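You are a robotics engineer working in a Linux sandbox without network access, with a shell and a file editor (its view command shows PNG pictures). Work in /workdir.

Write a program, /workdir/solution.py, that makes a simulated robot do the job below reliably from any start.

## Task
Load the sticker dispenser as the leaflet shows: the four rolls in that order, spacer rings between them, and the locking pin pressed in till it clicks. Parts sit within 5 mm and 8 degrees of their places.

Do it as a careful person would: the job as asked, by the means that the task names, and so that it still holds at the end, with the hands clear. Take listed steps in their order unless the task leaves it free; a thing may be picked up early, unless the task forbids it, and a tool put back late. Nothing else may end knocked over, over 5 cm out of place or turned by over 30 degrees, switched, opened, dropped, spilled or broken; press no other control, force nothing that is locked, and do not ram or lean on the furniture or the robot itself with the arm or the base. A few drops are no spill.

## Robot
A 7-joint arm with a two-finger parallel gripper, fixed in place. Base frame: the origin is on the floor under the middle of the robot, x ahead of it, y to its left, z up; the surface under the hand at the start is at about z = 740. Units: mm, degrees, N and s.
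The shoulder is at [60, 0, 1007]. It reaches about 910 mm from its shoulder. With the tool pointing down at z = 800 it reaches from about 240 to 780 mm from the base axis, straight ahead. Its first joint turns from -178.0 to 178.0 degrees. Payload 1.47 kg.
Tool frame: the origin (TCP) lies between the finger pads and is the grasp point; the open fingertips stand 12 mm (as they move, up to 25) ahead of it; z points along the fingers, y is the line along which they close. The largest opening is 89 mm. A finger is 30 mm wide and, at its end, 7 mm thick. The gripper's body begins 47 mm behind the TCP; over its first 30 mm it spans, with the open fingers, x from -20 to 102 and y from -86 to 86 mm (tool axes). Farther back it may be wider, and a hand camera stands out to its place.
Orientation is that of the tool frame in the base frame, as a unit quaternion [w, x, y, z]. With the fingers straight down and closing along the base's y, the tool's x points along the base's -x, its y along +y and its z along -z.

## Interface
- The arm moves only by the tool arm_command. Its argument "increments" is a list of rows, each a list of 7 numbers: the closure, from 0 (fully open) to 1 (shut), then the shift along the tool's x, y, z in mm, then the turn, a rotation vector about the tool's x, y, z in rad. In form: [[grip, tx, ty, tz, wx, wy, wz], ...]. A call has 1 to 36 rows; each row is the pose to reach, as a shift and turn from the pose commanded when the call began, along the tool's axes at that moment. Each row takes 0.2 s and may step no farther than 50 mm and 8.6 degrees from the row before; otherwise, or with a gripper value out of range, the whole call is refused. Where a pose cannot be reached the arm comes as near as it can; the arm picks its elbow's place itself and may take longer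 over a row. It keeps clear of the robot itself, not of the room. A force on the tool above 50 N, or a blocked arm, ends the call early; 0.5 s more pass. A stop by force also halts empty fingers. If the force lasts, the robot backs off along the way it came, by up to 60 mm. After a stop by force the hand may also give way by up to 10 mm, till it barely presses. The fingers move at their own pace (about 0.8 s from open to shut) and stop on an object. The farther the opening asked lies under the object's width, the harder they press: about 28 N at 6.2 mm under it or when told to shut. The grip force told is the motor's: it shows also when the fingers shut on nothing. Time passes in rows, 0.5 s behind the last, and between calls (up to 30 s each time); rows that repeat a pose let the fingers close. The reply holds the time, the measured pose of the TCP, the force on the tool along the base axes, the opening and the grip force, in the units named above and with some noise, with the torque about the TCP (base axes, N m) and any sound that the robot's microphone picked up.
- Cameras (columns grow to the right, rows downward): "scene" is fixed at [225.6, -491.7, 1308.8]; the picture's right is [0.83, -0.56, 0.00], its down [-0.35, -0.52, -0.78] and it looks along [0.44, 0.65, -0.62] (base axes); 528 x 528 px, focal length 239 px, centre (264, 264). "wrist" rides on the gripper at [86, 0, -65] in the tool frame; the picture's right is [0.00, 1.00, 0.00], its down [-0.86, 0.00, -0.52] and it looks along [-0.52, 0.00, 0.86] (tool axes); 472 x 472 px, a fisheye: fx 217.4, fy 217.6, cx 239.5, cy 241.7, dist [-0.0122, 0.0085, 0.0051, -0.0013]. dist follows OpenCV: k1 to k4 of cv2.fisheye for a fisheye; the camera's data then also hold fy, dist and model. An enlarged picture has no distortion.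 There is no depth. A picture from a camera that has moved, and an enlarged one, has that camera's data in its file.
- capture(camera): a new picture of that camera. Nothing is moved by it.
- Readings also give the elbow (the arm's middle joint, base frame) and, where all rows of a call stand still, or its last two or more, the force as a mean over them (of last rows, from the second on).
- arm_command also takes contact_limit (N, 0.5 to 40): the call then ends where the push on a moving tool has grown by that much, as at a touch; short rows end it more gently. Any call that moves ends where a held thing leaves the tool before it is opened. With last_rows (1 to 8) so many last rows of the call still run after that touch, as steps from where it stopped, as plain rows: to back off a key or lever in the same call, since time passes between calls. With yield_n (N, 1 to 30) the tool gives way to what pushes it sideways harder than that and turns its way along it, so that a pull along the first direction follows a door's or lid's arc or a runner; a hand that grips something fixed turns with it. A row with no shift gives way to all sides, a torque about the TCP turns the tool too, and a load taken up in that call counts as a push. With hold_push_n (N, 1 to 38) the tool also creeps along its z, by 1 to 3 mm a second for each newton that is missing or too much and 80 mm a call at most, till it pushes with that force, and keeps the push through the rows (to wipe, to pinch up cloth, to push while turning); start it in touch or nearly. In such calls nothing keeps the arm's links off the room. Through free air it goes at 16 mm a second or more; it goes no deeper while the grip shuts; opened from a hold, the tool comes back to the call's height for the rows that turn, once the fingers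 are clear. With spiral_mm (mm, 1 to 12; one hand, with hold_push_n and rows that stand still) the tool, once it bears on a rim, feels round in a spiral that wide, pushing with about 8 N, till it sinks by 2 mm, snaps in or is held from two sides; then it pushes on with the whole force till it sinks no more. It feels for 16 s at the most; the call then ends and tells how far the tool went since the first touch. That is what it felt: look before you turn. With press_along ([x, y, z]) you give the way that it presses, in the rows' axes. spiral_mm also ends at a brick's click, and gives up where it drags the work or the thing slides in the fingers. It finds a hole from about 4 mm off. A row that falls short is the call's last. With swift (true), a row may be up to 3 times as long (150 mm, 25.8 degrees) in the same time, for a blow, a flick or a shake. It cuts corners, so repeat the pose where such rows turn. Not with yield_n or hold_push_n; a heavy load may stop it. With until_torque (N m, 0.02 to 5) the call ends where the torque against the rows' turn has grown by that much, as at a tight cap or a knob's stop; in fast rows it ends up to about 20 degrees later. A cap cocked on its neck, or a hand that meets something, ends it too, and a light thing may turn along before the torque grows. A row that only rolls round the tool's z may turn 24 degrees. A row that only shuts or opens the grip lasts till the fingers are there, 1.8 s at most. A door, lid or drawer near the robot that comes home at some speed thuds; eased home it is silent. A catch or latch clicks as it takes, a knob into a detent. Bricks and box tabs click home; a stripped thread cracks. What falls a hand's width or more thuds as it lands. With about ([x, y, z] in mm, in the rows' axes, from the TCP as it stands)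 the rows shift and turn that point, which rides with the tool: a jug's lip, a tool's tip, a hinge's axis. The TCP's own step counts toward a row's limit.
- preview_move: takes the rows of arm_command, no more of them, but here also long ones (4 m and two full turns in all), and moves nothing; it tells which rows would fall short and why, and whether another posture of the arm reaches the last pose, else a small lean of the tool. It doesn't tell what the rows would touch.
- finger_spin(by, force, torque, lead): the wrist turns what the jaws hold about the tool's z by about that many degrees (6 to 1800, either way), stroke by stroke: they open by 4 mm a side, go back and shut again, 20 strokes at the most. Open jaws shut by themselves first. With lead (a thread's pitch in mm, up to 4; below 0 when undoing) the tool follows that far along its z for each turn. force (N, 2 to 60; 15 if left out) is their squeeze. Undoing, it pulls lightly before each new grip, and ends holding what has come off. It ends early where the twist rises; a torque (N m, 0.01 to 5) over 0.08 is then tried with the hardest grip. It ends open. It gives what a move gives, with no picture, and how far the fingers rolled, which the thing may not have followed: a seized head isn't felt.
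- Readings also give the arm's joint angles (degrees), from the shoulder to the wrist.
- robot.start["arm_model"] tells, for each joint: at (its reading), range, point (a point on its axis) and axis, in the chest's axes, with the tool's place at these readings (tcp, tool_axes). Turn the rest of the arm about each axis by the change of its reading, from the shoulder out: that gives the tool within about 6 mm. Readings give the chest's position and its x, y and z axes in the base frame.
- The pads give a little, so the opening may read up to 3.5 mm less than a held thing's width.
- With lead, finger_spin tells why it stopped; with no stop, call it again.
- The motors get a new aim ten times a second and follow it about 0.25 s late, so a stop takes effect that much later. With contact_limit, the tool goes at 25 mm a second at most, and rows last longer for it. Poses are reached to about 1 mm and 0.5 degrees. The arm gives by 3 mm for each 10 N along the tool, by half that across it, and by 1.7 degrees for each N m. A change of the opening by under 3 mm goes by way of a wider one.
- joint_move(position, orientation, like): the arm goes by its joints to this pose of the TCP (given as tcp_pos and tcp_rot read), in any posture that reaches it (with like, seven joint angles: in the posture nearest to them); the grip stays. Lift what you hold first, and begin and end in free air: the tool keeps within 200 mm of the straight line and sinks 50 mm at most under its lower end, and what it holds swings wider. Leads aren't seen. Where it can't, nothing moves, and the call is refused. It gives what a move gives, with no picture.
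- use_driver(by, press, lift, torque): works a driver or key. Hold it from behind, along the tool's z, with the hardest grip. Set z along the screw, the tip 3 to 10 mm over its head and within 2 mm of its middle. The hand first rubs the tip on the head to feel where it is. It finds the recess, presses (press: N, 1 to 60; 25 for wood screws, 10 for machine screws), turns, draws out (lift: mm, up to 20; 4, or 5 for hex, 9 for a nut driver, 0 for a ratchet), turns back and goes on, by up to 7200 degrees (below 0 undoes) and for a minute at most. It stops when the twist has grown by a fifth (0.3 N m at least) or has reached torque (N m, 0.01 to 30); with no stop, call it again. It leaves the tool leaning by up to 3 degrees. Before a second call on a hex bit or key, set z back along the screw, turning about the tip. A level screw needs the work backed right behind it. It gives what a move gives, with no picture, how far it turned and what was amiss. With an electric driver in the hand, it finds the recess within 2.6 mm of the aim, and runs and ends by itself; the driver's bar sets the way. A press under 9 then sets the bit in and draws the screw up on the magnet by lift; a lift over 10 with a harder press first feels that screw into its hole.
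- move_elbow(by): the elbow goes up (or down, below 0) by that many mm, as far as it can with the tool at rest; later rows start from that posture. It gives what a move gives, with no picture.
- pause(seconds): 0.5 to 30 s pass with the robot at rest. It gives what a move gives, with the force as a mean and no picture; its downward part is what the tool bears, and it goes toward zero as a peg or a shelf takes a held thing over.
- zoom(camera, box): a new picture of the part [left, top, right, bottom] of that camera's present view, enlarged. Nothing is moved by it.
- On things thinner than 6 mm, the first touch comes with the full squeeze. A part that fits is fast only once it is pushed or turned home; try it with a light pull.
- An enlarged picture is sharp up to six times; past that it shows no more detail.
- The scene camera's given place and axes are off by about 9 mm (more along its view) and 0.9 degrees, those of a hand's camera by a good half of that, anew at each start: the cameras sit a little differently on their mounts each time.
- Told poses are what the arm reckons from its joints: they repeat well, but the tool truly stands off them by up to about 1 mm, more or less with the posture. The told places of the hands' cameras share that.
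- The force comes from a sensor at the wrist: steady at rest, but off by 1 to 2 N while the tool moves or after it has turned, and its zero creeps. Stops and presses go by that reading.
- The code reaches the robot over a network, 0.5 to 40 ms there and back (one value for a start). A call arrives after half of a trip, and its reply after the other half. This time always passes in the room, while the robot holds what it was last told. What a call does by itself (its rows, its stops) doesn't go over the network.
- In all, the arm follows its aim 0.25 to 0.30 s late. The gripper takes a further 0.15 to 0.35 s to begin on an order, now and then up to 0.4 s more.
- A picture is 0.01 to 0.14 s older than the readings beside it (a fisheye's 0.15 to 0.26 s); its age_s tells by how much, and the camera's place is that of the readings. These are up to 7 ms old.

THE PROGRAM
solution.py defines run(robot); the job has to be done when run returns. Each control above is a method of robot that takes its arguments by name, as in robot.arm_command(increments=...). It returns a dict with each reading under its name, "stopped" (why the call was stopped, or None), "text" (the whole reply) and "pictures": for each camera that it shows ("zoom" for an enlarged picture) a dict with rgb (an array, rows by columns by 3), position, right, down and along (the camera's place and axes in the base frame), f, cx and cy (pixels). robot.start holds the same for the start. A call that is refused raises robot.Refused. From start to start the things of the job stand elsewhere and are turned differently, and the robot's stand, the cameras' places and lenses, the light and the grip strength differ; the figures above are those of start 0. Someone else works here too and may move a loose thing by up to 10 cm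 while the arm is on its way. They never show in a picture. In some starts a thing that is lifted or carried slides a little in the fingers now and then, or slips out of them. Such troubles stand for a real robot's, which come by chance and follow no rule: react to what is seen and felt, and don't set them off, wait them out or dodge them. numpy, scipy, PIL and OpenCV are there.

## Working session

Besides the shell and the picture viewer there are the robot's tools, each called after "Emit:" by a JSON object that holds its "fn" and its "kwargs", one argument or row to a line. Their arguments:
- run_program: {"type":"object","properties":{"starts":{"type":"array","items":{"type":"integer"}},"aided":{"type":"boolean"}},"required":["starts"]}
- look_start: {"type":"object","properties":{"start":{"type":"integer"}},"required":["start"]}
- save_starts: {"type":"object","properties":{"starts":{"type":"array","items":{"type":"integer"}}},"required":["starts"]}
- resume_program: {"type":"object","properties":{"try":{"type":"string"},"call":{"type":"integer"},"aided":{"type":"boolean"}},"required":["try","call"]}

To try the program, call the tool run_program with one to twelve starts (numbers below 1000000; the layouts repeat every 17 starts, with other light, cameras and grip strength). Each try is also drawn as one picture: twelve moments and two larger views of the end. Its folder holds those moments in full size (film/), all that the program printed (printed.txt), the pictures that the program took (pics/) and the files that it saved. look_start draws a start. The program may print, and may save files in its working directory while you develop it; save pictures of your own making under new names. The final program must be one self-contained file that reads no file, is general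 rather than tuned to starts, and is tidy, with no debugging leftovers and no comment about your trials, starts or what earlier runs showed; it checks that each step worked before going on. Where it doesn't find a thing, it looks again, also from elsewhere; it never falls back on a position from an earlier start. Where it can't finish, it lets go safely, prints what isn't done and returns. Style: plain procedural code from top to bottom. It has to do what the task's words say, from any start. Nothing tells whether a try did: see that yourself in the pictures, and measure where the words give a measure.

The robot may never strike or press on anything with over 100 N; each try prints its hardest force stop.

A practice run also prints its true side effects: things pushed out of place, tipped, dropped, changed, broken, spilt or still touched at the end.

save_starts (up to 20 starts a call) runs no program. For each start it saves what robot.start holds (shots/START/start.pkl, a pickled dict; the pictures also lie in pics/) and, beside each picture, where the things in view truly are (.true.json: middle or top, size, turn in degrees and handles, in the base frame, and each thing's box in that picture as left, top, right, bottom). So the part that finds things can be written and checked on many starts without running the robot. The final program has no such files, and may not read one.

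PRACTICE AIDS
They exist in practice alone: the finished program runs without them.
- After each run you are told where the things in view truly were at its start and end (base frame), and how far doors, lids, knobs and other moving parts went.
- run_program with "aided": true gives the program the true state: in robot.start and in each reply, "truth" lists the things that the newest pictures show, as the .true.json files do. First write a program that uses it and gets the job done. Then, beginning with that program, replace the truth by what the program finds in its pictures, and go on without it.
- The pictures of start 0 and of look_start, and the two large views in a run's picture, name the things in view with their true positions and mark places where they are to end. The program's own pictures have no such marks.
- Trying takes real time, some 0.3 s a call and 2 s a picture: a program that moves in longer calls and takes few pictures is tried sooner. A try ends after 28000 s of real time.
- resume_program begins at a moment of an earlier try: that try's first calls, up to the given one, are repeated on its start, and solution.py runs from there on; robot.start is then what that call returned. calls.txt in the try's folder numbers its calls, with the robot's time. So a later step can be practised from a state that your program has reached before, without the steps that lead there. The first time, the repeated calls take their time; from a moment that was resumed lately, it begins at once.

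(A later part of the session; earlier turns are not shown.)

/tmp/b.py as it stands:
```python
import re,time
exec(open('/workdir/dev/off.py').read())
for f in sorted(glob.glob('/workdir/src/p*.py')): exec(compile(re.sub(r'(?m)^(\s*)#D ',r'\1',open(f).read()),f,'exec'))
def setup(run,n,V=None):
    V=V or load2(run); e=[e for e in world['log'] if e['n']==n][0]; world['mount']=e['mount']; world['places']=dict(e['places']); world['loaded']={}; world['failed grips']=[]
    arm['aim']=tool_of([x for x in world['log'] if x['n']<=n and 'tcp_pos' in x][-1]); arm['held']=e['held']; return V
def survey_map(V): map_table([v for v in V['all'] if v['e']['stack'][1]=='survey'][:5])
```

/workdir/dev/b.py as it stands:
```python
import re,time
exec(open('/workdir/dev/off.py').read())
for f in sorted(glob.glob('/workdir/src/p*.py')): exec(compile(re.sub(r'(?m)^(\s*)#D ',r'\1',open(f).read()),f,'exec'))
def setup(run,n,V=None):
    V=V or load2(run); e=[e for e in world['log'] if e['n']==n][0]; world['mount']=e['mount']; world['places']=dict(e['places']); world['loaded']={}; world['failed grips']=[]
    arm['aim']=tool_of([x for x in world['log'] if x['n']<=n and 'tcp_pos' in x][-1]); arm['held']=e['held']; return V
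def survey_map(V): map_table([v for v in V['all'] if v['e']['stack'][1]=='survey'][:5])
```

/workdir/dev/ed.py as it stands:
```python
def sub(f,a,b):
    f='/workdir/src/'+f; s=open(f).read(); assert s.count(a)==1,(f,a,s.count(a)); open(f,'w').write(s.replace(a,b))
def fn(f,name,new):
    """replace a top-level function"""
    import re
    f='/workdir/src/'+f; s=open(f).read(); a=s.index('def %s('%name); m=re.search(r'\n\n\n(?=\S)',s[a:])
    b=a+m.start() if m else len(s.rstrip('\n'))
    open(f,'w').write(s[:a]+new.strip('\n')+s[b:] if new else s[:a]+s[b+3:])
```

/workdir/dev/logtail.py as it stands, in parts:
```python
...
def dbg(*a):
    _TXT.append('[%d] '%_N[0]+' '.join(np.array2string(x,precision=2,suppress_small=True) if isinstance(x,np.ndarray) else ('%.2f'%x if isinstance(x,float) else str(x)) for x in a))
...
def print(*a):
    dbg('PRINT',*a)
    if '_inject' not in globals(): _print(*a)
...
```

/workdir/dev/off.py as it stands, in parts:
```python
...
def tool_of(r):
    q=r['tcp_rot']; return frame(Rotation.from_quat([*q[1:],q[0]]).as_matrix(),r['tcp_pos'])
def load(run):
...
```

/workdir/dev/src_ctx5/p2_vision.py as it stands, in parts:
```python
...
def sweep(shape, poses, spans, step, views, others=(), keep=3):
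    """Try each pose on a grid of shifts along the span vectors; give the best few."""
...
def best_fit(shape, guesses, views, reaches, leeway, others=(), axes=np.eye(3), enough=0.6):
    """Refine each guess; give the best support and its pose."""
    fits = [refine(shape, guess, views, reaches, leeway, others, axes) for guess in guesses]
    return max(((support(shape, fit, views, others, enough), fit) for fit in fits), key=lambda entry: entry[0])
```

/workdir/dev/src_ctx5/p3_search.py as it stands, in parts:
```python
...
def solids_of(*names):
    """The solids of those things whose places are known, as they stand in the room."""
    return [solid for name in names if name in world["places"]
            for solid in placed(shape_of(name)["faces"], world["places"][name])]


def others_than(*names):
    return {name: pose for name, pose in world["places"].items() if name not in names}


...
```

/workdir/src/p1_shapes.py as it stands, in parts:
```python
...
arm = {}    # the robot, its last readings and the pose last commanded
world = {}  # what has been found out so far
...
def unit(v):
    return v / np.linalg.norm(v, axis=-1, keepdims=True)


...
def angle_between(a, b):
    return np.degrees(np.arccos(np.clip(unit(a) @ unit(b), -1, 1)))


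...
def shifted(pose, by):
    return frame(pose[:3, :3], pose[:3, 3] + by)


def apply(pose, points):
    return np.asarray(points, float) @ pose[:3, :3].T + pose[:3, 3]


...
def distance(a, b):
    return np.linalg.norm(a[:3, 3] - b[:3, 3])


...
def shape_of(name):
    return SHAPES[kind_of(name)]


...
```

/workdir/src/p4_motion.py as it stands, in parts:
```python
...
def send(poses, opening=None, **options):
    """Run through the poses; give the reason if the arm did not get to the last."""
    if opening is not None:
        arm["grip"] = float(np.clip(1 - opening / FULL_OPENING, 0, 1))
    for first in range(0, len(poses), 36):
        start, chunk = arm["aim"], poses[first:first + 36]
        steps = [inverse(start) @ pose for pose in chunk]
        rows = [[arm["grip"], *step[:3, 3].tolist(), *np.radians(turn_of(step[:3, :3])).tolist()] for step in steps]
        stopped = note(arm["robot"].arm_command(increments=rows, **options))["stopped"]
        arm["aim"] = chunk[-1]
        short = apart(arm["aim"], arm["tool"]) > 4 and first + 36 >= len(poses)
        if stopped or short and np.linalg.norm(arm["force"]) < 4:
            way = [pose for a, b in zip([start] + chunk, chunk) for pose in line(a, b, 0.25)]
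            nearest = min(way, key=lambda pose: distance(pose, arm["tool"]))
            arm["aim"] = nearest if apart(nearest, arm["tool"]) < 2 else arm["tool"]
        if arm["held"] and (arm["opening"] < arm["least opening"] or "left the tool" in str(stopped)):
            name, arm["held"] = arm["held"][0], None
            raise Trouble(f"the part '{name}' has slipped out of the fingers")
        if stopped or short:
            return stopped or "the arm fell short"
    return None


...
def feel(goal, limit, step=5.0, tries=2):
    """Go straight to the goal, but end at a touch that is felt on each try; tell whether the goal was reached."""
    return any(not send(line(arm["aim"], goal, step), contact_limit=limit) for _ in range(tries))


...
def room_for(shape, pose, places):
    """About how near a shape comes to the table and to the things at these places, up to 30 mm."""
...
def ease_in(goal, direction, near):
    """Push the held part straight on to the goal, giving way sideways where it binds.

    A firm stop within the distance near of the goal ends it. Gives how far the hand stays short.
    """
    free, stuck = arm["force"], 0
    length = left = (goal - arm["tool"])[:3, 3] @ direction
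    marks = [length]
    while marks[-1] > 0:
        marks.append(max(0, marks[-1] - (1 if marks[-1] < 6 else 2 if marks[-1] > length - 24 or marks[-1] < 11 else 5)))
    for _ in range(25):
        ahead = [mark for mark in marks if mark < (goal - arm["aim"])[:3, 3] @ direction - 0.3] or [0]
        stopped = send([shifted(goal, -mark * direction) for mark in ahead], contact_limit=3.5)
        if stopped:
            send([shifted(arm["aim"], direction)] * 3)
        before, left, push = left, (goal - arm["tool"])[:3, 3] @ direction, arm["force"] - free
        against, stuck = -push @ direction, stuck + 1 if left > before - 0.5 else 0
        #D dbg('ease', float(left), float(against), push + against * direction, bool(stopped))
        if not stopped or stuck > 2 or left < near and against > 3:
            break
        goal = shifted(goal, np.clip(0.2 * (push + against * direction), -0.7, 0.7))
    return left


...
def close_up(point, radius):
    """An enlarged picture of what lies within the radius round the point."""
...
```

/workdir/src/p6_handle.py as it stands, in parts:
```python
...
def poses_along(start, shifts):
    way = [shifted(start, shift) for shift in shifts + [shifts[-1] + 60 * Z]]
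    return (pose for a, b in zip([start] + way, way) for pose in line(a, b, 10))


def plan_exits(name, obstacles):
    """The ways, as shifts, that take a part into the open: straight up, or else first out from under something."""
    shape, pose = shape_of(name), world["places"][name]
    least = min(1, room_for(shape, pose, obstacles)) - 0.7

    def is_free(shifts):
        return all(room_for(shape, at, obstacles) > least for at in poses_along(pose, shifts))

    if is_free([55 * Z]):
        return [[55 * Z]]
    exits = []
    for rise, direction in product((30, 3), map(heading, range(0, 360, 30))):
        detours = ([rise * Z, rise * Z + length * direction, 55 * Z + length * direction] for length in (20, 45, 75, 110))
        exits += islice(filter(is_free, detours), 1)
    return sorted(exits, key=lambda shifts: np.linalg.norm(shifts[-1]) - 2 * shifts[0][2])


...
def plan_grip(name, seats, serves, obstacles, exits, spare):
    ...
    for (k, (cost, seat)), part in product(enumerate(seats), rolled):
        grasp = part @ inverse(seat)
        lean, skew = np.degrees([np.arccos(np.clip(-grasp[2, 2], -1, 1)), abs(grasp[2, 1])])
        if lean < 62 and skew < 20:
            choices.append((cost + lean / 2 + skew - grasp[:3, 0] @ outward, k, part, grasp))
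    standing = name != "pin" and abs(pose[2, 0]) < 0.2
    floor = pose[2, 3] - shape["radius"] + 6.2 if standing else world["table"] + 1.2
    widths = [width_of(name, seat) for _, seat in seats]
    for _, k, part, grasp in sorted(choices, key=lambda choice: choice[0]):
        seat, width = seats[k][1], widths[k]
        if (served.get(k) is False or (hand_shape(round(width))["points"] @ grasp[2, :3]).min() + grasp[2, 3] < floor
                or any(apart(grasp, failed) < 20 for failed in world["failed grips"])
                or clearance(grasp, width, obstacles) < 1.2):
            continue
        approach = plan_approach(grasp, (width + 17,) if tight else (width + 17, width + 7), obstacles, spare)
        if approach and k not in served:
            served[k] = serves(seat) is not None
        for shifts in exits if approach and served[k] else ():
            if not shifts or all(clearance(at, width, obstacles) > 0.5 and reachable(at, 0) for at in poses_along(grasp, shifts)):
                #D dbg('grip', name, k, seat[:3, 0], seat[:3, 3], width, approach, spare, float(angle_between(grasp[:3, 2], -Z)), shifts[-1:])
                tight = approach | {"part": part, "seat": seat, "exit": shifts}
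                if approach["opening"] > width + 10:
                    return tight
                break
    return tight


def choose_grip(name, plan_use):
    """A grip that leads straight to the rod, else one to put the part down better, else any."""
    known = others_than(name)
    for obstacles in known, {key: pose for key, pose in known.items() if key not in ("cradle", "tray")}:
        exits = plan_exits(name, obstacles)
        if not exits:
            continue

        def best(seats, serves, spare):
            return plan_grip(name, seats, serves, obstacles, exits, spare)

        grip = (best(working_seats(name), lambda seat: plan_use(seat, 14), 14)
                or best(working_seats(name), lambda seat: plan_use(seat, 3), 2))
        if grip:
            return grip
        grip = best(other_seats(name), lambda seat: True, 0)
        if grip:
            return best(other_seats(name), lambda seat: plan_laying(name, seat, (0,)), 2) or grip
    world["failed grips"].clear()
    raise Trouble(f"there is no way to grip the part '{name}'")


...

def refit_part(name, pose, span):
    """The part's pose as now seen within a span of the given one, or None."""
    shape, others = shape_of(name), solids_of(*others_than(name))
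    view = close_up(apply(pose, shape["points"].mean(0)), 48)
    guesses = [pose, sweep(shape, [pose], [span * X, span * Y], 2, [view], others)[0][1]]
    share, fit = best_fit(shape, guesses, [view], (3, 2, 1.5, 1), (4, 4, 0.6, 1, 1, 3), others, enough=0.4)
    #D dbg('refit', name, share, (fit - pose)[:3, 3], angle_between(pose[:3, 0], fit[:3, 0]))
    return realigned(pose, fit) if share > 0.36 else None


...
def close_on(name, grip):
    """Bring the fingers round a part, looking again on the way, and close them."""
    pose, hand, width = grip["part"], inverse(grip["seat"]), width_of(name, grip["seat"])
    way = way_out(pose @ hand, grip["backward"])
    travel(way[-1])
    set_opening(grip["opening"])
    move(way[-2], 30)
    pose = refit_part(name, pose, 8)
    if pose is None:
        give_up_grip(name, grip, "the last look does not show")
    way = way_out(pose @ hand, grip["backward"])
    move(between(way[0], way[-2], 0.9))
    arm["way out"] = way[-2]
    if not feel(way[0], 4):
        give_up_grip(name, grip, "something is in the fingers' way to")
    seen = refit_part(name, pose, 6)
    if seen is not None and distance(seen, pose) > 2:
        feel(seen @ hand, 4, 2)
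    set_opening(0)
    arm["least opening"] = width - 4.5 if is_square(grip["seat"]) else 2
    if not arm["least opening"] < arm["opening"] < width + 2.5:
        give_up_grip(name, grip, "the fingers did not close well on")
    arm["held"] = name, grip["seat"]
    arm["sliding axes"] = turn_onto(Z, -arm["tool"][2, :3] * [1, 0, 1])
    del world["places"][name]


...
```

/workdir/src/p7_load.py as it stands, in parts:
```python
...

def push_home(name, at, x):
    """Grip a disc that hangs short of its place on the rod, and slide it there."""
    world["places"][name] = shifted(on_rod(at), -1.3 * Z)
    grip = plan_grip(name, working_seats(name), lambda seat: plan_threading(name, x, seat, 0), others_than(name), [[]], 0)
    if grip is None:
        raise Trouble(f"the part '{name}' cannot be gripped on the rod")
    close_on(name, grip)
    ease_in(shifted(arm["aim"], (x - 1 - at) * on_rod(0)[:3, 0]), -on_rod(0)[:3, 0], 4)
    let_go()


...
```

```bash
cd /workdir; sed -n 405,534p runs/023_start84/mylog.txt | sed -E 's/arm_command //; s/<load_pin//; s/ J \[.*\]  / /' | cut -c1-165 | awk 'NR<48 || NR>84'
```

```text
[270] ease 14.67 2.70 [-0.1 -0.2  0. ] True
[271] ease_in<start_pin 10 [526.5, -411.3, 888.4] F [0.4, -0.3, 1.3] w 17.60 stopped in row 3: the force on the tool changed by as much as was asked; the commanded p
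[272] ease_in<start_pin 3 [526.2, -411.7, 888.3] F [0.5, 0.1, 2.2] w 17.60 
[272] ease 14.67 2.20 [0.4 0.2 0. ] True
[273] rest<move<start_pin 3 [525.8, -411.4, 890.4] F [0.2, 0.1, -0.5] w 17.60 
[274] rest<move<start_pin 3 [524.8, -411.3, 892.2] F [0.3, 0.0, -0.6] w 17.60 
[275] ease_in<start_pin 12 [523.9, -412.0, 888.5] F [0.1, -0.2, 0.7] w 17.60 stopped in row 4: the force on the tool changed by as much as was asked; the commanded p
[276] ease_in<start_pin 3 [523.9, -412.1, 888.3] F [0.2, 0.1, 2.7] w 17.60 
[276] ease 14.67 3.30 [-0.1  0.1  0. ] True
[277] ease_in<start_pin 10 [523.9, -412.0, 888.4] F [0.4, -0.3, 0.8] w 17.60 stopped in row 3: the force on the tool changed by as much as was asked; the commanded p
[278] ease_in<start_pin 3 [524.0, -412.1, 888.3] F [0.2, -0.1, 2.6] w 17.60 
[278] ease 14.67 3.20 [-0.1 -0.1  0. ] True
[279] ease_in<start_pin 9 [523.9, -412.0, 888.4] F [0.1, 0.1, 1.2] w 17.60 stopped in row 3: the force on the tool changed by as much as was asked; the commanded pos
[280] ease_in<start_pin 3 [524.0, -412.0, 888.3] F [0.0, 0.3, 2.4] w 17.60 
[280] ease 14.67 3.00 [-0.3  0.3  0. ] True
[281] ease_in<start_pin 10 [524.6, -411.8, 888.5] F [0.0, 0.0, 1.2] w 17.60 stopped in row 3: the force on the tool changed by as much as was asked; the commanded po
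[282] ease_in<start_pin 3 [524.7, -411.8, 888.4] F [-0.1, 0.1, 2.6] w 17.60 
[282] ease 14.77 3.20 [-0.4  0.1  0. ] True
[283] rest<move<start_pin 3 [524.5, -411.5, 890.3] F [-0.1, -0.1, -0.2] w 17.60 
[284] rest<move<start_pin 3 [528.3, -411.5, 892.3] F [-0.1, 0.0, 0.0] w 17.60 
[285] ease_in<start_pin 12 [528.5, -411.7, 888.4] F [0.0, -0.2, 0.5] w 17.60 stopped in row 5: the force on the tool changed by as much as was asked; the commanded p
[286] ease_in<start_pin 3 [528.6, -411.8, 888.3] F [-0.3, 0.2, 2.1] w 17.60 
[286] ease 14.67 2.10 [-0.2  0.2  0. ] True
[287] ease_in<start_pin 10 [528.5, -411.7, 888.3] F [0.1, 0.1, 1.3] w 17.60 stopped in row 3: the force on the tool changed by as much as was asked; the commanded po
[288] ease_in<start_pin 3 [528.6, -411.7, 888.3] F [0.4, 0.0, 2.9] w 17.60 
[288] ease 14.67 2.90 [0.5 0.  0. ] True
[289] ease_in<start_pin 9 [528.5, -411.6, 888.3] F [0.3, 0.1, 1.6] w 17.60 stopped in row 3: the force on the tool changed by as much as was asked; the commanded pos
[290] ease_in<start_pin 3 [528.6, -411.7, 888.2] F [0.0, 0.2, 2.6] w 17.60 
[290] ease 14.57 2.60 [0.1 0.2 0. ] True
[291] ease_in<start_pin 10 [528.6, -411.3, 888.2] F [-0.4, 0.0, 1.3] w 17.60 stopped in row 4: the force on the tool changed by as much as was asked; the commanded p
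[292] ease_in<start_pin 3 [527.2, -411.1, 888.4] F [0.1, 0.3, 2.2] w 17.60 
[292] ease 14.77 2.20 [0.2 0.3 0. ] True
[293] rest<move<start_pin 3 [527.2, -411.1, 890.1] F [0.0, 0.0, 0.0] w 17.60 
[294] rest<move<start_pin 4 [522.7, -412.3, 892.5] F [-0.3, -0.1, -0.2] w 17.60 
[295] ease_in<start_pin 12 [522.6, -412.5, 888.4] F [0.1, 0.0, 1.1] w 17.60 stopped in row 5: the force on the tool changed by as much as was asked; the commanded po
[296] ease_in<start_pin 3 [522.7, -412.5, 888.3] F [-0.2, -0.3, 2.7] w 17.60 
[296] ease 14.67 2.90 [ 0.1 -0.2  0. ] True
[297] ease_in<start_pin 10 [522.8, -412.5, 888.4] F [0.6, 0.2, 1.5] w 17.60 stopped in row 4: the force on the tool changed by as much as was asked; the commanded po
[298] ease_in<start_pin 3 [522.8, -412.5, 888.3] F [0.2, 0.1, 2.5] w 17.60 
[298] ease 14.67 2.70 [0.5 0.2 0. ] True
[299] ease_in<start_pin 9 [522.9, -412.5, 888.3] F [0.3, 0.1, 1.3] w 17.60 stopped in row 3: the force on the tool changed by as much as was asked; the commanded pos
[300] ease_in<start_pin 3 [522.9, -412.6, 888.3] F [0.0, 0.0, 2.2] w 17.60 
[300] ease 14.67 2.40 [0.3 0.1 0. ] True
[301] ease_in<start_pin 10 [522.8, -412.2, 888.4] F [0.3, 0.0, 1.2] w 17.60 stopped in row 3: the force on the tool changed by as much as was asked; the commanded po
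[302] ease_in<start_pin 3 [522.8, -412.3, 888.3] F [-0.2, 0.1, 2.7] w 17.60 
[302] ease 14.67 2.90 [0.1 0.2 0. ] True
[303] rest<move<start_pin 3 [522.6, -412.0, 890.3] F [-0.4, 0.0, -0.1] w 17.60 
[330] ease 14.47 3.60 [0.3 0.3 0. ] True
[331] ease_in<start_pin 10 [526.3, -409.4, 887.8] F [0.6, 0.6, 0.6] w 17.60 stopped in row 3: the force on the tool changed by as much as was asked; the commanded po
[332] ease_in<start_pin 3 [526.3, -409.5, 887.7] F [0.3, 0.4, 2.4] w 17.60 
[332] ease 14.07 2.90 [0.5 0.6 0. ] True
[333] rest<move<start_pin 3 [526.0, -409.5, 890.4] F [-0.2, 0.0, -0.3] w 17.60 
[333] PRINT Trying again: the pin does not go into its hole
[334] recover<regroup 1 [526.3, -409.9, 899.8] F [0.0, 0.3, -0.4] w 17.60 
[334] carry 1 3 192 0.00
[335] rest<travel<start_pin 5 [527.0, -412.0, 933.1] F [-0.2, 0.5, -0.4] w 17.60 
[336] zoom start_pin
[336] dispenser 0.9441806 [-0.18 -0.28  0.  ] 0.02
[337] zoom check_held<start_pin
[337] held pin 0.6385953 [ 0.69 -0.01 -2.49] [0.1  0.75 0.  ]
[337] held pin 0.82227325 [-6.72  0.06  4.9 ] [-0.11 16.99 -0.  ]
[338] rest<move<start_pin 5 [516.8, -412.6, 912.6] F [0.0, 0.2, -0.2] w 17.60 
[339] <genexpr><feel<start_pin 6 [516.8, -412.4, 898.8] F [-0.1, -0.4, -0.2] w 17.60 
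[340] zoom check_held<start_pin
[340] held pin 0.83055794 [ 0.01 -0.4  -0.07] [-0.05  0.19  0.01]
[340] held pin 0.831692 [ 0.08 -0.36 -0.13] [-0.02  0.26  0.  ]
[341] zoom start_pin
[341] dispenser 0.9473135 [0.19 0.12 0.  ] -0.05
[342] rest<move<start_pin 3 [516.4, -411.9, 894.4] F [0.5, -0.2, -0.1] w 17.60 
[343] ease_in<start_pin 12 [517.0, -412.0, 879.4] F [0.7, -0.2, 0.8] w 17.60 stopped in row 11: the force on the tool changed by as much as was asked; the commanded 
[344] ease_in<start_pin 3 [516.7, -411.9, 879.3] F [2.3, -0.6, 1.2] w 17.60 
[344] ease 3.21 1.30 [ 1.8 -0.4  0. ] True
[345] ease_in<start_pin 3 [517.0, -412.0, 879.4] F [1.3, -0.3, 0.8] w 17.60 stopped in row 2: the force on the tool changed by as much as was asked; the commanded po
[346] ease_in<start_pin 3 [517.1, -412.0, 879.4] F [0.4, 0.2, 2.5] w 17.60 
[346] ease 3.31 2.60 [-0.1  0.4  0. ] True
[347] ease_in<start_pin 2 [517.1, -412.0, 879.4] F [0.0, 0.8, 4.1] w 17.60 
[347] ease 3.31 4.20 [-0.5  1.   0. ] False
[348] set_opening<let_go<start_pin 1 [517.1, -412.0, 879.3] F [-0.1, 0.0, -0.3] w 35.10 
[349] rest<follow<let_go<start_pin 6 [498.5, -413.9, 934.9] F [-0.2, 0.3, -0.1] w 35.10 
[350] set_opening<let_go<start_pin 1 [498.6, -413.8, 934.6] F [0.1, -0.1, -0.2] w 88.90 
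[351] rest<travel<look_from<view_rod 6 [499.7, -408.5, 933.8] F [0.0, 0.2, -0.2] w 88.90 
[352] zoom view_rod<press_pin
[352] dispenser 0.8394456 [ 0.13 -0.06  0.  ] 0.07
[353] rest<travel<press_pin 10 [525.9, -410.6, 942.8] F [-0.3, -0.7, -0.1] w 88.90 
[354] set_opening<press_pin 1 [525.9, -410.5, 942.9] F [-0.5, -0.7, 0.0] w 0.00 
[355] rest<move<press_pin 4 [525.8, -410.8, 915.4] F [-0.6, -0.5, 0.2] w 0.00 
[356] <genexpr><feel<press_pin 26 [527.0, -411.5, 897.8] F [-0.5, -0.2, 0.6] w 0.00 stopped in row 21: the force on the tool changed by as much as was asked; the com
[356] press 10.43 [-0.5 -0.2  0.6] False
[357] rest<move<press_pin 3 [526.5, -410.8, 915.7] F [-0.6, 0.3, 0.1] w 0.00 
[358] <genexpr><feel<press_pin 29 [528.0, -412.5, 887.0] F [-1.5, 2.1, 19.2] w 0.00 J [-33, 34, -11, 84, 8, 62, 68] snap 
[358] press -0.37 [-1.5  2.1 19.2] True
[359] rest<move<press_pin 6 [525.4, -410.6, 942.1] F [0.0, -0.1, 0.1] w 0.00 
[359] PRINT Done: blue, ring 1, red, ring 2, yellow, ring 3, green and the pin are in place.
```

```bash
cd /workdir; sed -n 336,402p runs/023_start68/mylog.txt | sed -E 's/arm_command //; s/<load_disc//; s/ J \[.*\]  / /' | grep -v "capture\|zoom\|travel<survey\|move_elbow" | cut -c1-200
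```

```text
[225] <genexpr><feel<<genexpr><pick_up 11 [442.8, -183.8, 831.4] F [-0.1, -0.1, -0.7] w 53.60 
[225] carry 1 32 129 0.00
[226] rest<travel<thread_disc 34 [641.2, -99.2, 866.0] F [0.0, 0.9, 0.2] w 0.00 J [-16, 29, 8, 96, -5, 56, -20] thud stopped in row 22: the held thing left the tool; the commanded pose is now the meas
[226] PRINT Trying again: the part 'green' has slipped out of the fingers
[227] set_opening<recover<regroup 1 [641.1, -99.3, 866.0] F [-0.3, 0.2, 0.1] w 24.80 
[228] recover<regroup 3 [641.2, -99.1, 899.9] F [-0.1, 0.1, -0.3] w 24.80 
[229] set_opening<recover<regroup 1 [641.3, -99.2, 900.2] F [0.1, 0.2, -0.3] w 88.80 
[239] green [ 681.5  -168.78  752.92] [ 0.   -0.01  1.  ]
[239] cradle 0.59135926 [ 444.14 -238.19  744.92] -90.02
[239] tray 0.7085314 [582.17 354.56 741.82] 116.59
[240] rest<travel<look_from<look_at_disc 27 [675.3, -190.6, 901.7] F [-0.2, -0.1, 0.0] w 88.80 
[242] rest<travel<look_from<look_at_disc 23 [627.9, -135.0, 901.8] F [-0.1, -0.4, 0.3] w 88.80 
[243] look green 0.92156863 0.87 [ 680.09 -169.25  752.24] [-0.01 -0.    1.  ]
[243] core 1 0.89 0.64758325
[243] core 1 0.89 0.6458356
[243] grip green 62 [-0.09  0.   -1.  ] [ 0.  0. 17.] 54.00 {'opening': np.float64(71.0), 'backward': True} 0 5.00 [array([ 0.,  0., 55.])]
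[243] grip green 87 [ 0.82  0.   -0.57] [-10.   0.  10.] 54.00 {'opening': np.float64(71.0), 'backward': True} 2 55.00 [array([ 0.,  0., 55.])]
[244] rest<travel<close_on<pick_up 20 [659.9, -122.7, 900.9] F [0.2, -0.3, 0.0] w 88.80 
[245] set_opening<close_on<pick_up 1 [659.9, -122.7, 900.5] F [0.3, -0.1, -0.2] w 70.80 
[246] rest<move<close_on<pick_up 6 [659.2, -122.3, 800.2] F [0.0, -0.1, 0.0] w 70.80 
[247] refit green 0.9456522 [0.02 0.08 0.49] 1.45
[248] rest<move<close_on<pick_up 3 [660.0, -126.2, 795.9] F [-0.1, -0.3, 0.0] w 70.80 
[249] <genexpr><feel<close_on<pick_up 11 [678.4, -167.5, 766.7] F [0.3, 0.0, 0.2] w 70.80 
[250] refit green 0.8947368 [ 0.85  0.72 -0.48] 0.23
[251] set_opening<close_on<pick_up 1 [678.4, -167.0, 766.7] F [0.2, 0.0, 0.1] w 53.60 
[252] <genexpr><feel<<genexpr><pick_up 11 [678.6, -166.9, 821.5] F [-0.2, 0.0, -0.5] w 53.60 
[252] carry 1 16 129 -0.36
[253] rest<travel<thread_disc 18 [520.4, -19.7, 869.6] F [-0.6, 0.3, -0.2] w 53.20 
[254] dispenser 0.8149779 [-0.28  0.57  0.  ] 0.02
[255] held green 0.76444614 [ 0.45 -0.13 -0.07] [ 0.14  0.08 -0.  ]
[255] held green 0.8896783 [ 0.9  -0.16 -0.02] [ 0.03  4.4  -0.  ]
[256] rest<move<thread_disc 3 [520.6, -19.5, 862.7] F [-0.5, -0.1, -0.8] w 53.20 
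[257] <genexpr><feel<thread_disc 10 [520.9, -19.5, 817.4] F [0.2, 0.0, -0.4] w 53.20 
[258] held green 0.87623817 [-0.19 -0.3  -0.32] [ 0.02  0.15 -0.  ]
[258] held green 0.8599505 [-1.66 -0.68 -2.79] [  0.01 -15.32  -0.01]
[259] dispenser 0.99065423 [1.22 0.23 0.  ] -0.12
[260] rest<move<thread_disc 3 [520.3, -20.7, 817.6] F [0.1, 0.2, -0.4] w 53.20 
[261] ease_in<thread_disc 25 [541.0, 32.2, 817.1] F [0.0, -0.1, -0.3] w 53.20 stopped in row 22: the force on the tool changed by as much as was asked; the commanded po
[262] ease_in<thread_disc 3 [541.0, 32.2, 817.1] F [-0.1, 0.2, 0.3] w 53.20 
[262] ease 4.78 0.07 [-0.17  0.07  0.7 ] True
[263] ease_in<thread_disc 4 [541.7, 33.5, 817.1] F [-0.6, -0.6, -0.5] w 53.20 stopped in row 4: the force on the tool changed by as much as was asked; the commanded pos
[264] ease_in<thread_disc 3 [541.7, 33.5, 817.1] F [-1.4, -2.0, -2.2] w 53.20 
[264] ease 3.31 2.60 [-0.54  0.21 -1.8 ] True
[265] ease_in<thread_disc 3 [541.7, 33.5, 817.0] F [-0.7, -1.1, -0.5] w 53.20 stopped in row 3: the force on the tool changed by as much as was asked; the commanded pos
[266] ease_in<thread_disc 3 [541.7, 33.6, 817.1] F [-1.4, -2.5, -2.3] w 53.20 
[266] ease 3.22 3.06 [-0.36  0.14 -1.9 ] True
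[267] set_opening<let_go<thread_disc 1 [542.6, 34.6, 817.9] F [-0.3, -0.2, 0.1] w 70.00 
[268] rest<follow<let_go<thread_disc 7 [527.6, -0.6, 900.3] F [-0.1, 0.0, 0.1] w 70.00 
[269] set_opening<let_go<thread_disc 1 [527.6, -0.5, 900.3] F [0.0, -0.1, 0.1] w 88.80 
```

```bash
cd /workdir; sed -n 372,402p runs/023_start84/mylog.txt | sed -E 's/arm_command //; s/<load_pin//; s/ J \[.*\]  / /' | grep -v "capture\|zoom\|travel<survey\|move_elbow" | cut -c1-185; python3 - <<'E'
import pickle,numpy as np
D=pickle.load(open('/workdir/runs/023_start84/log2.pkl','rb'))
for e in D['log']:
    if 250<e['n']<345:
        for t in e.get('truth') or []:
            if 'pin' in t['name'] and e['call']=='zoom': print(e['n'],t['centre'],t.get('tilt'),t.get('yaw'))
D=pickle.load(open('/workdir/runs/023_start68/log2.pkl','rb')); last=None
for e in D['log']:
    for t in e.get('truth') or []:
        if 'roll cradle' in t['name'] and (t['centre'],t['yaw'])!=last: last=(t['centre'],t['yaw']); print(e['n'],e['stack'][:3],last)
E
```

```text
[249] rest<move<close_on<pick_up 3 [185.5, -642.3, 873.0] F [0.0, 0.1, -0.1] w 34.70 
[250] refit pin 0.68540186 [-0.25 -0.17  0.06] 0.48
[251] rest<move<close_on<pick_up 3 [186.2, -642.2, 867.9] F [-0.1, 0.2, -0.1] w 34.70 
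[252] <genexpr><feel<close_on<pick_up 11 [186.1, -641.8, 813.0] F [0.2, 0.1, 0.1] w 34.70 
[253] refit pin 0.64245737 [-0.89  2.08 -0.12] 1.26
[254] <genexpr><feel<close_on<pick_up 2 [185.0, -640.5, 813.2] F [0.3, -0.2, -0.1] w 34.70 
[255] set_opening<close_on<pick_up 1 [185.5, -640.0, 812.9] F [0.1, 0.3, 0.0] w 17.60 
[256] <genexpr><feel<<genexpr><pick_up 11 [185.2, -640.2, 868.0] F [0.0, -0.2, -0.5] w 17.60 
[256] carry 1 17 193 8.04
[257] rest<travel<start_pin 19 [525.3, -410.7, 933.1] F [0.5, 1.2, -0.5] w 17.60 
[258] dispenser 0.9404956 [-0.64 -0.18  0.  ] 0.10
[259] held pin 0.69441366 [ 0.14  0.63 -0.55] [0.2  0.17 0.  ]
[259] held pin 0.8089617 [-4.05  0.5   3.68] [0.03 6.54 0.  ]
[260] rest<move<start_pin 4 [525.7, -411.3, 909.8] F [0.9, 1.0, 0.0] w 17.60 
[261] <genexpr><feel<start_pin 6 [526.2, -412.3, 895.8] F [-0.3, 0.1, 0.0] w 17.60 
[262] held pin 0.62523866 [ 0.1   0.16 -0.11] [-0.21  0.25 -0.  ]
[262] held pin 0.725624 [-5.5   0.19  4.91] [-0.31  7.4   0.02]
[263] dispenser 0.8621888 [ 0.24 -0.06  0.  ] -0.04
[264] rest<move<start_pin 3 [526.4, -412.2, 891.7] F [0.1, -0.1, 0.0] w 17.60 
[265] ease_in<start_pin 12 [526.6, -412.2, 888.4] F [0.0, 0.2, 0.7] w 17.60 stopped in row 4: the force on the tool changed by as much as was asked; the commanded pos
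[266] ease_in<start_pin 3 [526.7, -412.3, 888.4] F [-0.3, 0.6, 2.2] w 17.60 
[266] ease 14.77 2.20 [-0.4  0.7  0. ] True
[267] ease_in<start_pin 10 [526.3, -411.9, 888.4] F [-0.1, -0.2, 1.5] w 17.60 stopped in row 3: the force on the tool changed by as much as was asked; the commanded pos
[268] ease_in<start_pin 3 [526.4, -411.9, 888.4] F [0.2, 0.0, 2.4] w 17.60 
[268] ease 14.77 2.40 [0.1 0.1 0. ] True
253 [187.0, -642.0, 782.0] 0 -124.0
258 [522.0, -411.0, 903.0] 1 134.0
259 [522.0, -411.0, 903.0] 1 134.0
262 [523.0, -413.0, 866.0] 1 134.0
263 [523.0, -412.0, 866.0] 1 134.0
336 [521.0, -412.0, 904.0] 9 134.0
337 [521.0, -412.0, 903.0] 9 134.0
340 [520.0, -412.0, 869.0] 8 134.0
341 [520.0, -412.0, 869.0] 8 134.0
6 ['send', 'rest', 'travel'] ([442.0, -238.0, 759.0], -89.0)
108 ['send', 'set_opening', 'close_on'] ([442.0, -238.0, 759.0], -90.0)
169 ['send', 'set_opening', 'close_on'] ([442.0, -238.0, 759.0], -89.0)
316 ['send', '<genexpr>', 'feel'] ([453.0, -238.0, 759.0], -86.0)
317 ['send', '<genexpr>', 'feel'] ([453.0, -238.0, 759.0], -85.0)
```

```bash
cd /workdir; awk -F'[][]' '$2>=272 && $2<=322' runs/023_start68/mylog.txt | sed -E 's/arm_command //; s/<load_pin//; s/ J \[.*\]  / /' | grep -v "capture\|zoom\|travel<survey\|move_elbow" | cut -c1-195 | tail -42; grep -h "refit pin" runs/019*/mylog.txt runs/023*/mylog.txt | sed -E 's/.*refit pin//' | paste - - | cut -c1-120
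```

```text
[273] rest<travel<close_on<push_home 33 [544.8, 41.3, 900.4] F [0.1, 0.0, 0.0] w 88.80 
[275] set_opening<close_on<push_home<load_disc 1 [544.8, 41.3, 900.5] F [0.2, 0.0, 0.0] w 70.80 
[276] rest<move<close_on<push_home 3 [544.5, 42.9, 876.0] F [0.0, 0.2, 0.3] w 70.80 
[277] refit green 0.74 [-0.39  0.77  0.05] 0.29
[278] rest<move<close_on<push_home 3 [544.1, 43.0, 870.3] F [-0.2, 0.2, 0.0] w 70.80 
[279] <genexpr><feel<close_on<push_home 11 [544.8, 43.2, 815.8] F [0.3, -0.1, -0.1] w 70.80 
[280] refit green 0.55 [ 0.08 -0.99  0.33] 0.39
[281] set_opening<close_on<push_home<load_disc 1 [544.8, 43.2, 815.8] F [0.2, 0.1, 0.1] w 53.20 
[282] ease_in<push_home<load_disc 4 [546.0, 45.9, 815.7] F [-0.6, -2.2, 0.0] w 53.20 
[282] ease 0.85 2.43 [ 0.1  -0.04 -0.1 ] False
[283] set_opening<let_go<push_home<load_disc 1 [546.0, 46.6, 816.0] F [-0.1, -0.2, -0.1] w 70.00 
[284] rest<follow<let_go<push_home 8 [546.1, 47.5, 900.4] F [-0.1, -0.1, 0.1] w 70.00 
[285] set_opening<let_go<push_home<load_disc 1 [546.2, 47.5, 900.4] F [-0.1, 0.0, 0.1] w 88.80 
[286] rest<travel<look_from<view_rod 33 [545.4, 2.2, 918.7] F [-0.1, -0.2, 0.2] w 88.80 
[287] dispenser 0.8654011 [ 0.12 -0.25  0.  ] 0.02
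[287] on rod green 0.9113924 0.86 [21.72  0.22 -1.26] 21.50
[299] cradle 0.58998907 [ 444.18 -237.71  744.65] -89.41
[299] tray 0.68549603 [581.59 356.04 741.08] -63.20
[300] rest<travel<look_from<look_at 27 [490.7, -331.5, 917.8] F [0.0, 0.0, -0.3] w 88.80 
[302] rest<travel<look_from<look_at 20 [479.2, -397.4, 917.9] F [-0.2, 0.0, -0.1] w 88.80 
[304] rest<travel<look_from<look_at 20 [417.5, -400.6, 918.7] F [0.1, -0.1, -0.2] w 88.80 
[306] cradle 0.40 [ 0.9  -2.64 -4.8 ]
[306] look pin 0.6436958 [ 443.32 -365.83  804.79] [-0.    0.02 -1.  ]
[306] grip pin 0 [0. 0. 1.] [0. 0. 8.] 17.50 {'opening': np.float64(34.5), 'backward': True} 14 1.36 [array([20.,  0., 55.])]
[307] rest<travel<close_on<pick_up 15 [443.5, -367.5, 899.7] F [-0.1, 0.2, -0.3] w 88.80 
[308] set_opening<close_on<pick_up 1 [443.5, -367.6, 899.8] F [-0.3, -0.1, -0.1] w 34.80 
[309] rest<move<close_on<pick_up 3 [443.5, -367.8, 873.0] F [-0.4, 0.0, 0.0] w 34.80 
[310] refit pin 0.64417326 [ 0.33 -0.71 -0.03] 0.08
[311] rest<move<close_on<pick_up 3 [443.9, -368.0, 866.4] F [-0.4, 0.1, -0.3] w 34.80 
[312] <genexpr><feel<close_on<pick_up 11 [444.2, -366.8, 812.9] F [0.1, -0.1, 0.0] w 34.80 
[313] refit pin 0.6881986 [0.07 0.65 0.1 ] 1.85
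[314] set_opening<close_on<pick_up 1 [444.1, -366.8, 812.8] F [0.0, 0.2, 0.1] w 17.60 
[315] <genexpr><feel<<genexpr><pick_up 1 [444.2, -366.8, 815.6] F [0.1, -0.1, -0.3] w 17.60 
[316] <genexpr><feel<<genexpr><pick_up 4 [464.0, -366.8, 815.5] F [-0.6, -0.1, 0.1] w 17.60 
[317] <genexpr><feel<<genexpr><pick_up 11 [463.5, -367.1, 868.6] F [-0.2, -0.2, -0.1] w 17.60 
[317] carry 1 17 193 8.71
[318] rest<travel<start_pin 19 [539.7, 30.1, 933.4] F [0.2, -0.2, 0.0] w 17.60 
[319] dispenser 0.94785285 [0.11 0.65 0.  ] -0.08
[320] held pin 0.69887674 [-0.04 -0.53 -0.34] [-0.58  0.56 -0.01]
[320] held pin 0.7771396 [-2.21 -0.26  1.08] [-0.26  2.2  -0.01]
[321] rest<move<start_pin 4 [539.9, 29.9, 910.0] F [0.1, -0.1, 0.1] w 17.60 
[322] <genexpr><feel<start_pin 6 [540.2, 29.9, 895.5] F [0.0, 0.1, -0.2] w 17.60 
 0.70022184 [ 0.12  0.89 -0.04] 0.36	 0.690995 [ 0.35 -0.01  0.27] 0.12
 0.8835509 [ 0.46  0.78 -0.24] 0.35	 0.79027224 [-0.35 -1.49  0.15] 0.23
 0.89531404 [-0.07  0.14  0.29] 0.47	 0.75126195 [ 0.43 -0.94  0.14] 0.62
 0.907759 [ 0.2   0.44 -0.04] 0.67	 0.7009756 [-0.64  1.76  0.42] 0.65
 0.72860533 [ 0.33 -0.02  0.09] 0.41	 0.76318794 [ 0.33 -0.57 -0.39] 0.59
 0.6898226 [-0.1   0.4   0.47] 1.98	 0.7061341 [ 0.88 -0.53 -0.28] 0.24
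 0.7582206 [ 2.61 -2.84 -0.06] 1.27	 0.67028594 [-0.09  0.17 -0.26] 0.66
 0.7281159 [-0.41 -0.33  0.32] 1.24	 0.7706079 [ 1.42  0.84 -0.5 ] 0.32
 0.81188786 [ 2.22  3.03 -0.09] 1.12	 0.76047707 [0.29 0.41 1.02] 1.08
 0.64417326 [ 0.33 -0.71 -0.03] 0.08	 0.6881986 [0.07 0.65 0.1 ] 1.85
 0.60911417 [-0.08 -0.43  0.03] 1.77	 0.7046446 [-0.42  0.06  0.26] 0.81
 0.7494003 [0.34 0.21 0.25] 0.22	 0.7582388 [ 0.17  0.52 -0.6 ] 0.40
 0.8032209 [ 2.6  -2.25  0.11] 0.88	 0.7712879 [-2.32  2.37  0.21] 0.77
 0.74266577 [0.2  0.17 0.03] 0.14	 0.724886 [-2.3   1.58 -0.05] 1.05
 0.7733998 [ 0.07 -0.5  -0.3 ] 0.33	 0.75143856 [ 0.28 -0.48  0.52] 0.30
 0.6861805 [-0.45  0.39  0.17] 0.14	 0.7390377 [-2.97 -0.87 -0.16] 1.17
 0.7360324 [-0.1  -0.1   0.12] 0.28	 0.61421835 [-1.16  2.72  0.02] 0.72
 0.7700806 [-0.01 -0.46  0.45] 0.65	 0.7704973 [-0.12  0.59 -0.03] 0.24
 0.60829216 [ 0.47 -0.52  0.19] 0.30	 0.65655756 [-0.09 -0.2   0.47] 0.88
 0.85595816 [-0.88 -0.26 -0.04] 1.10	 0.64196306 [0.8  0.79 0.19] 0.48
 0.78537935 [ 0.04  0.02 -0.3 ] 0.44	 0.7463923 [-1.86  0.46 -0.16] 0.53
 0.6938157 [-0.28  0.15  0.06] 0.30	 0.66494924 [-0.09  0.03  0.16] 0.73
 0.68540186 [-0.25 -0.17  0.06] 0.48	 0.64245737 [-0.89  2.08 -0.12] 1.26
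```

```bash
cd /workdir; cat > /tmp/rf.py <<'E'
exec(open('/tmp/b.py').read())
out={'pin':[],'disc':[]}
for run in sorted(glob.glob('/workdir/runs/01[6-9]*')+glob.glob('/workdir/runs/02[13]*')):
    D=pickle.load(open(run+'/log2.pkl','rb')); L={e['n']:e for e in D['log']}
    prev=None
    for l in open(run+'/mylog.txt'):
        m=re.match(r'\[(\d+)\] refit (.*?) ([\d.]+) \[(.*?)\]',l)
        if not m: continue
        n,name,share,d=int(m[1]),m[2],float(m[3]),np.array(m[4].split(),float); e=L[n]
        if 'push_home' in e['stack'] or name not in e['places']: continue
        p=e['places'][name]; T=[t for t in e.get('truth') or [] if name.split()[0] in t['name'] and 'cradle' not in t['name']]
        if not T: continue
        c=p[:3,3]+(21.5*p[:3,0] if name=='pin' else 0); t=min(T,key=lambda t:np.linalg.norm(t['centre']-c)); e0=(c-t['centre'])[:2]
        tool=tool_of([x for x in D['log'] if x['n']<n and 'tcp_pos' in x][-1]); ax=unit(tool[:2,0]); R=np.array([ax,[-ax[1],ax[0]]])
        if prev and prev[0]==name and n-prev[1]<=4:
            if np.linalg.norm(e0)<8: out['pin' if name=='pin' else 'disc'].append([*R@e0,*R@(e0+prev[2][:2]),*R@(e0+prev[2][:2]+d[:2]),abs(p[2,0])])
            prev=None
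        else: prev=(name,n,d)
for k,v in out.items():
    v=np.array(v)
    for lab,sel in ('axis up',v[:,6]>.7),('axis level',v[:,6]<=.7):
        w=v[sel]; print(k,lab,len(w),'mean',w.mean(0)[:6],'rms',np.sqrt((w**2).mean(0))[:6],'max',abs(w).max(0)[:6])
E
python3 /tmp/rf.py
```

```text
pin axis up 18 mean [-0.17 -0.35 -0.37 -0.14 -1.18 -0.  ] rms [0.93 0.8  1.04 0.58 2.15 0.69] max [2.29 1.91 2.4  0.94 4.71 1.42]
pin axis level 37 mean [-0.19  0.25 -0.16  0.19 -0.15  0.13] rms [1.3  0.9  1.98 0.77 1.87 0.83] max [4.55 2.9  6.54 1.89 7.14 2.06]
disc axis up 38 mean [-0.2  -0.1  -0.26 -0.07 -0.37 -0.15] rms [0.78 0.66 0.97 0.55 1.44 0.72] max [2.41 1.68 2.26 1.28 4.92 1.69]
disc axis level 309 mean [-0.1   0.05 -0.26  0.15 -0.17  0.11] rms [0.82 0.74 0.85 0.78 0.89 0.81] max [3.13 3.08 3.62 2.86 3.7  2.32]
```

```bash
cd /workdir; cat > /tmp/e4.py <<'E'
exec(open('/workdir/dev/ed.py').read())
sub('p6_handle.py','''    shape, pose = shape_of(name), world["places"][name]
    least = min(1, room_for(shape, pose, obstacles)) - 0.7

    def is_free(shifts):
        return all(room_for(shape, at, obstacles) > least for at in poses_along(pose, shifts))

    if is_free([55 * Z]):
        return [[55 * Z]]
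''','''    shape, pose = shape_of(name), world["places"][name]

    def is_free(shifts, things=obstacles):
        least = min(1, room_for(shape, pose, things)) - 0.7
        return all(room_for(shape, at, things) > least for at in poses_along(pose, shifts))

    if is_free([55 * Z], others_than(name, "cradle", "tray")):
        return [[55 * Z]]
''')
sub('p6_handle.py','''    known = others_than(name)
    for obstacles in known, {key: pose for key, pose in known.items() if key not in ("cradle", "tray")}:''','''    for obstacles in others_than(name), others_than(name, "cradle", "tray"):''')
fn('p6_handle.py','refit_part','''
def glance_at(name, pose):
    """The part's pose, put right along the line on which the fingers close; None if it is no longer about there."""
    shape, others, across = shape_of(name), solids_of(*others_than(name)), arm["tool"][:3, 1] * [1, 1, 0]
    view = close_up(apply(pose, shape["points"].mean(0)), 48)
    guesses = [pose, sweep(shape, [pose], [8 * X, 8 * Y], 2, [view], others)[0][1]]
    share, fit = best_fit(shape, guesses, [view], (3, 2, 1.5, 1), (4, 4, 0.6, 1, 1, 3), others, enough=0.4)
    shift = (fit - pose)[:3, 3]
    #D dbg('refit', name, share, shift, angle_between(pose[:3, 0], fit[:3, 0]))
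    sideways = across * (shift @ across)
    return shifted(pose, sideways) if share > 0.36 and np.linalg.norm(shift - sideways) < 7.5 else None
''')
sub('p6_handle.py','pose = refit_part(name, pose, 8)','pose = glance_at(name, pose)')
sub('p6_handle.py','''    seen = refit_part(name, pose, 6)
    if seen is not None and distance(seen, pose) > 2:
        feel(seen @ hand, 4, 2)
''','')
sub('p4_motion.py','''        #D dbg('ease', float(left), float(against), push + against * direction, bool(stopped))
        if not stopped or stuck > 2 or left < near and against > 3:
            break
        goal = shifted(goal, np.clip(0.2 * (push + against * direction), -0.7, 0.7))
''','''        sideways = push + against * direction
        #D dbg('ease', float(left), float(against), sideways, bool(stopped))
        missed = left > length - 7 and against > 2 and np.linalg.norm(sideways) < 0.4 * against
        if not stopped or missed or stuck > 2 or left < near and against > 3:
            break
        goal = shifted(goal, np.clip(0.2 * sideways, -0.7, 0.7))
''')
sub('p4_motion.py','''    A firm stop within the distance near of the goal ends it. Gives''','''    A head-on stop at the outset ends it, or a firm one within the distance near of the goal. Gives''')
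E
python3 /tmp/e4.py; grep -n "realigned" src/*.py; python3 - <<'E'
import pickle,numpy as np
D=pickle.load(open('/workdir/runs/023_start70/log2.pkl','rb')); L=[e for e in D['log'] if 'tcp_pos' in e]
for i,e in enumerate(L):
    if abs(e['joint angles'][2])>60 or (i+1<len(L) and abs(L[i+1]['joint angles'][2])>60): print(e['n'],e['call'],e['stack'][2:5],np.round(e['tcp_pos']),np.round(e['joint angles']),np.round(e['elbow']))
E
```

```text
src/p6_handle.py:135:def realigned(pose, fit):
src/p6_handle.py:212:            arm["held"] = name, inverse(arm["tool"]) @ realigned(pose, seen)
60 move_elbow ['view_rod', '<genexpr>', '<genexpr>'] [494. 106. 924.] [ -21.   -2.   35.  126.    1.   55. -131.] [ 101.   16. 1301.]
62 arm_command ['travel', 'look_from', 'look_at_disc'] [348. 229. 930.] [-29. -36.  60. 138.  34.  66.  44.] [ -52.  114. 1258.]
121 arm_command ['let_go', 'thread_disc', 'load_disc'] [569. 148. 900.] [-24.  21.  44. 108. -17.  58.  33.] [ 203.  -23. 1267.]
122 arm_command ['travel', 'look_from', 'view_rod'] [477. 110. 923.] [ -50.  -10.   63.  129.   11.   56. -138.] [  78.   51. 1300.]
123 move_elbow ['view_rod', '<genexpr>', '<genexpr>'] [477. 110. 923.] [ -50.  -10.   63.  129.   11.   56. -138.] [  78.   51. 1300.]
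125 arm_command ['travel', 'look_from', 'look_at_disc'] [344. 275. 928.] [-41. -50.  71. 132.  48.  76.  33.] [ -69.  176. 1209.]
290 move_elbow ['view_rod', 'press_pin', 'load_pin'] [465. 129. 924.] [ -31.   -9.   47.  131.    8.   55. -137.] [  72.   37. 1302.]
292 arm_command ['travel', 'press_pin', 'load_pin'] [477. 153. 940.] [-69. -29.  80. 123.  32.  66.  89.] [  60.  145. 1267.]
293 arm_command ['travel', 'press_pin', 'load_pin'] [479. 156. 942.] [-72. -37.  80. 122.  39.  70. 116.] [  57.  177. 1246.]
294 move_elbow ['load_pin'] [479. 156. 942.] [-49.  -7.  68. 124.   8.  59. 139.] [  85.   45. 1300.]
295 arm_command ['press_pin', 'load_pin'] [479. 156. 942.] [-49.  -8.  68. 124.   8.  59. 139.] [  85.   46. 1300.]
296 arm_command ['move', 'press_pin', 'load_pin'] [478. 156. 915.] [-50.  -2.  70. 127.   3.  54. 144.] [ 101.   28. 1301.]
297 arm_command ['feel', 'press_pin', 'load_pin'] [480. 157. 887.] [-48.   5.  69. 129.  -6.  50. 151.] [ 126.   -0. 1297.]
298 arm_command ['move', 'press_pin', 'load_pin'] [479. 156. 942.] [-48.  -7.  67. 124.   7.  59. 140.] [  86.   44. 1300.]
299 arm_command ['recover', 'stand_down'] [479. 156. 942.] [-48.  -7.  67. 124.   8.  59. 140.] [  85.   44. 1300.]
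300 arm_command ['recover', 'stand_down'] [479. 156. 942.] [-48.  -7.  67. 124.   8.  59. 140.] [  85.   44. 1300.]
301 arm_command ['move', 'stand_down'] [479. 156. 970.] [-47. -10.  64. 121.  11.  64. 137.] [  73.   55. 1299.]
```

```bash
cd /workdir; cat > dev/moved.py <<'E'
import pickle,numpy as np,glob,sys
for run in sorted(sum((glob.glob('/workdir/runs/%s*'%r) for r in sys.argv[1:]),[])):
    D=pickle.load(open(run+'/log2.pkl','rb')); last={}
    for e in D['log']:
        for t in e.get('truth') or []:
            k=t['name']
            if 'cradle' in k or 'dispenser' in k or 'leaflet' in k:
                c=np.array(t['centre'])
                if k in last and np.linalg.norm(c-last[k])>3.5: print(run[-12:],e['n'],k,e['stack'][2:6],c-last[k]); last[k]=c
                last.setdefault(k,c)
E
python3 dev/moved.py 016 017 018 019 023; grep -E "grip pin|PRINT|look pin" runs/023_start69/mylog.txt | cut -c1-200
```

```text
/017_start43 67 sticker dispenser ['pick_up', 'load_disc'] [-5. 41.  7.]
/017_start48 368 roll cradle ['feel', 'close_on', 'pick_up', 'load_pin'] [-1. -4.  0.]
/018_start61 673 roll cradle ['feel', '<genexpr>', 'pick_up', 'load_disc'] [ 2. -3.  0.]
/023_start68 316 roll cradle ['feel', '<genexpr>', 'pick_up', 'load_pin'] [11.  0.  0.]
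/023_start69 255 roll cradle ['close_on', 'pick_up', 'load_pin'] [7. 1. 0.]
/023_start69 256 roll cradle ['feel', '<genexpr>', 'pick_up', 'load_pin'] [ 4. -3.  0.]
/023_start69 291 roll cradle ['close_on', 'pick_up', 'load_pin'] [-10. -10.   0.]
[247] look pin 0.56268185 [  60.08 -607.94  757.6 ] [0.98 0.19 0.05]
[247] grip pin 63 [-1.  0.  0.] [-16.   0.  20.] 17.50 {'opening': np.float64(24.5), 'backward': True} 0 9.30 [array([ 0.,  0., 55.])]
[247] grip pin 367 [ 0.66 -0.71  0.24] [-6.  0. 20.] 49.14 {'opening': np.float64(66.14407281148155), 'backward': True} 0 24.04 [array([ 0.,  0., 55.])]
[247] grip pin 63 [-1.  0.  0.] [-16.   0.  20.] 17.50 {'opening': np.float64(24.5), 'backward': True} 2 9.30 [array([ 0.,  0., 55.])]
[247] grip pin 367 [ 0.66 -0.71  0.24] [-6.  0. 20.] 49.14 {'opening': np.float64(66.14407281148155), 'backward': True} 2 24.04 [array([ 0.,  0., 55.])]
[256] PRINT Trying again: the part 'pin' has slipped out of the fingers
[282] look pin 0.6444659 [  74.07 -622.41  757.94] [ 0.11  0.97 -0.2 ]
[282] grip pin 327 [0.66 0.71 0.24] [-6.  0. 20.] 49.14 {'opening': np.float64(66.14407281148155), 'backward': True} 0 4.08 [array([ 0.,  0., 55.])]
[282] grip pin 327 [0.66 0.71 0.24] [-6.  0. 20.] 49.14 {'opening': np.float64(66.14407281148155), 'backward': True} 2 4.08 [array([ 0.,  0., 55.])]
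[307] look pin 0.67405206 [577.83 -17.62 749.63] [-0.67  0.73 -0.14]
[307] grip pin 12 [0.74 0.   0.67] [-7.  0. 20.] 17.50 {'opening': np.float64(34.5), 'backward': True} 14 34.24 [array([ 0.,  0., 55.])]
[341] PRINT Done: blue, ring 1, red, ring 2, yellow, ring 3, green and the pin are in place.
```

```bash
cd /workdir; cat > /tmp/e5.py <<'E'
exec(open('/workdir/dev/ed.py').read())
sub('p6_handle.py','''    for _, k, part, grasp in sorted(choices, key=lambda choice: choice[0]):
        seat, width = seats[k][1], widths[k]
''','''    for cost, k, part, grasp in sorted(choices, key=lambda choice: choice[0]):
        if tight and cost > tight["cost"] + 15:
            break
        seat, width = seats[k][1], widths[k]
''')
sub('p6_handle.py','{"part": part, "seat": seat, "exit": shifts}','{"part": part, "seat": seat, "exit": shifts, "cost": cost}')
sub('p7_load.py','''                        push_home(name, at, x)
''','''                        slack += 0.6
                        push_home(name, at, x)
''')
E
python3 /tmp/e5.py; dev/build.sh log
```

```text
1765 solution.py
```

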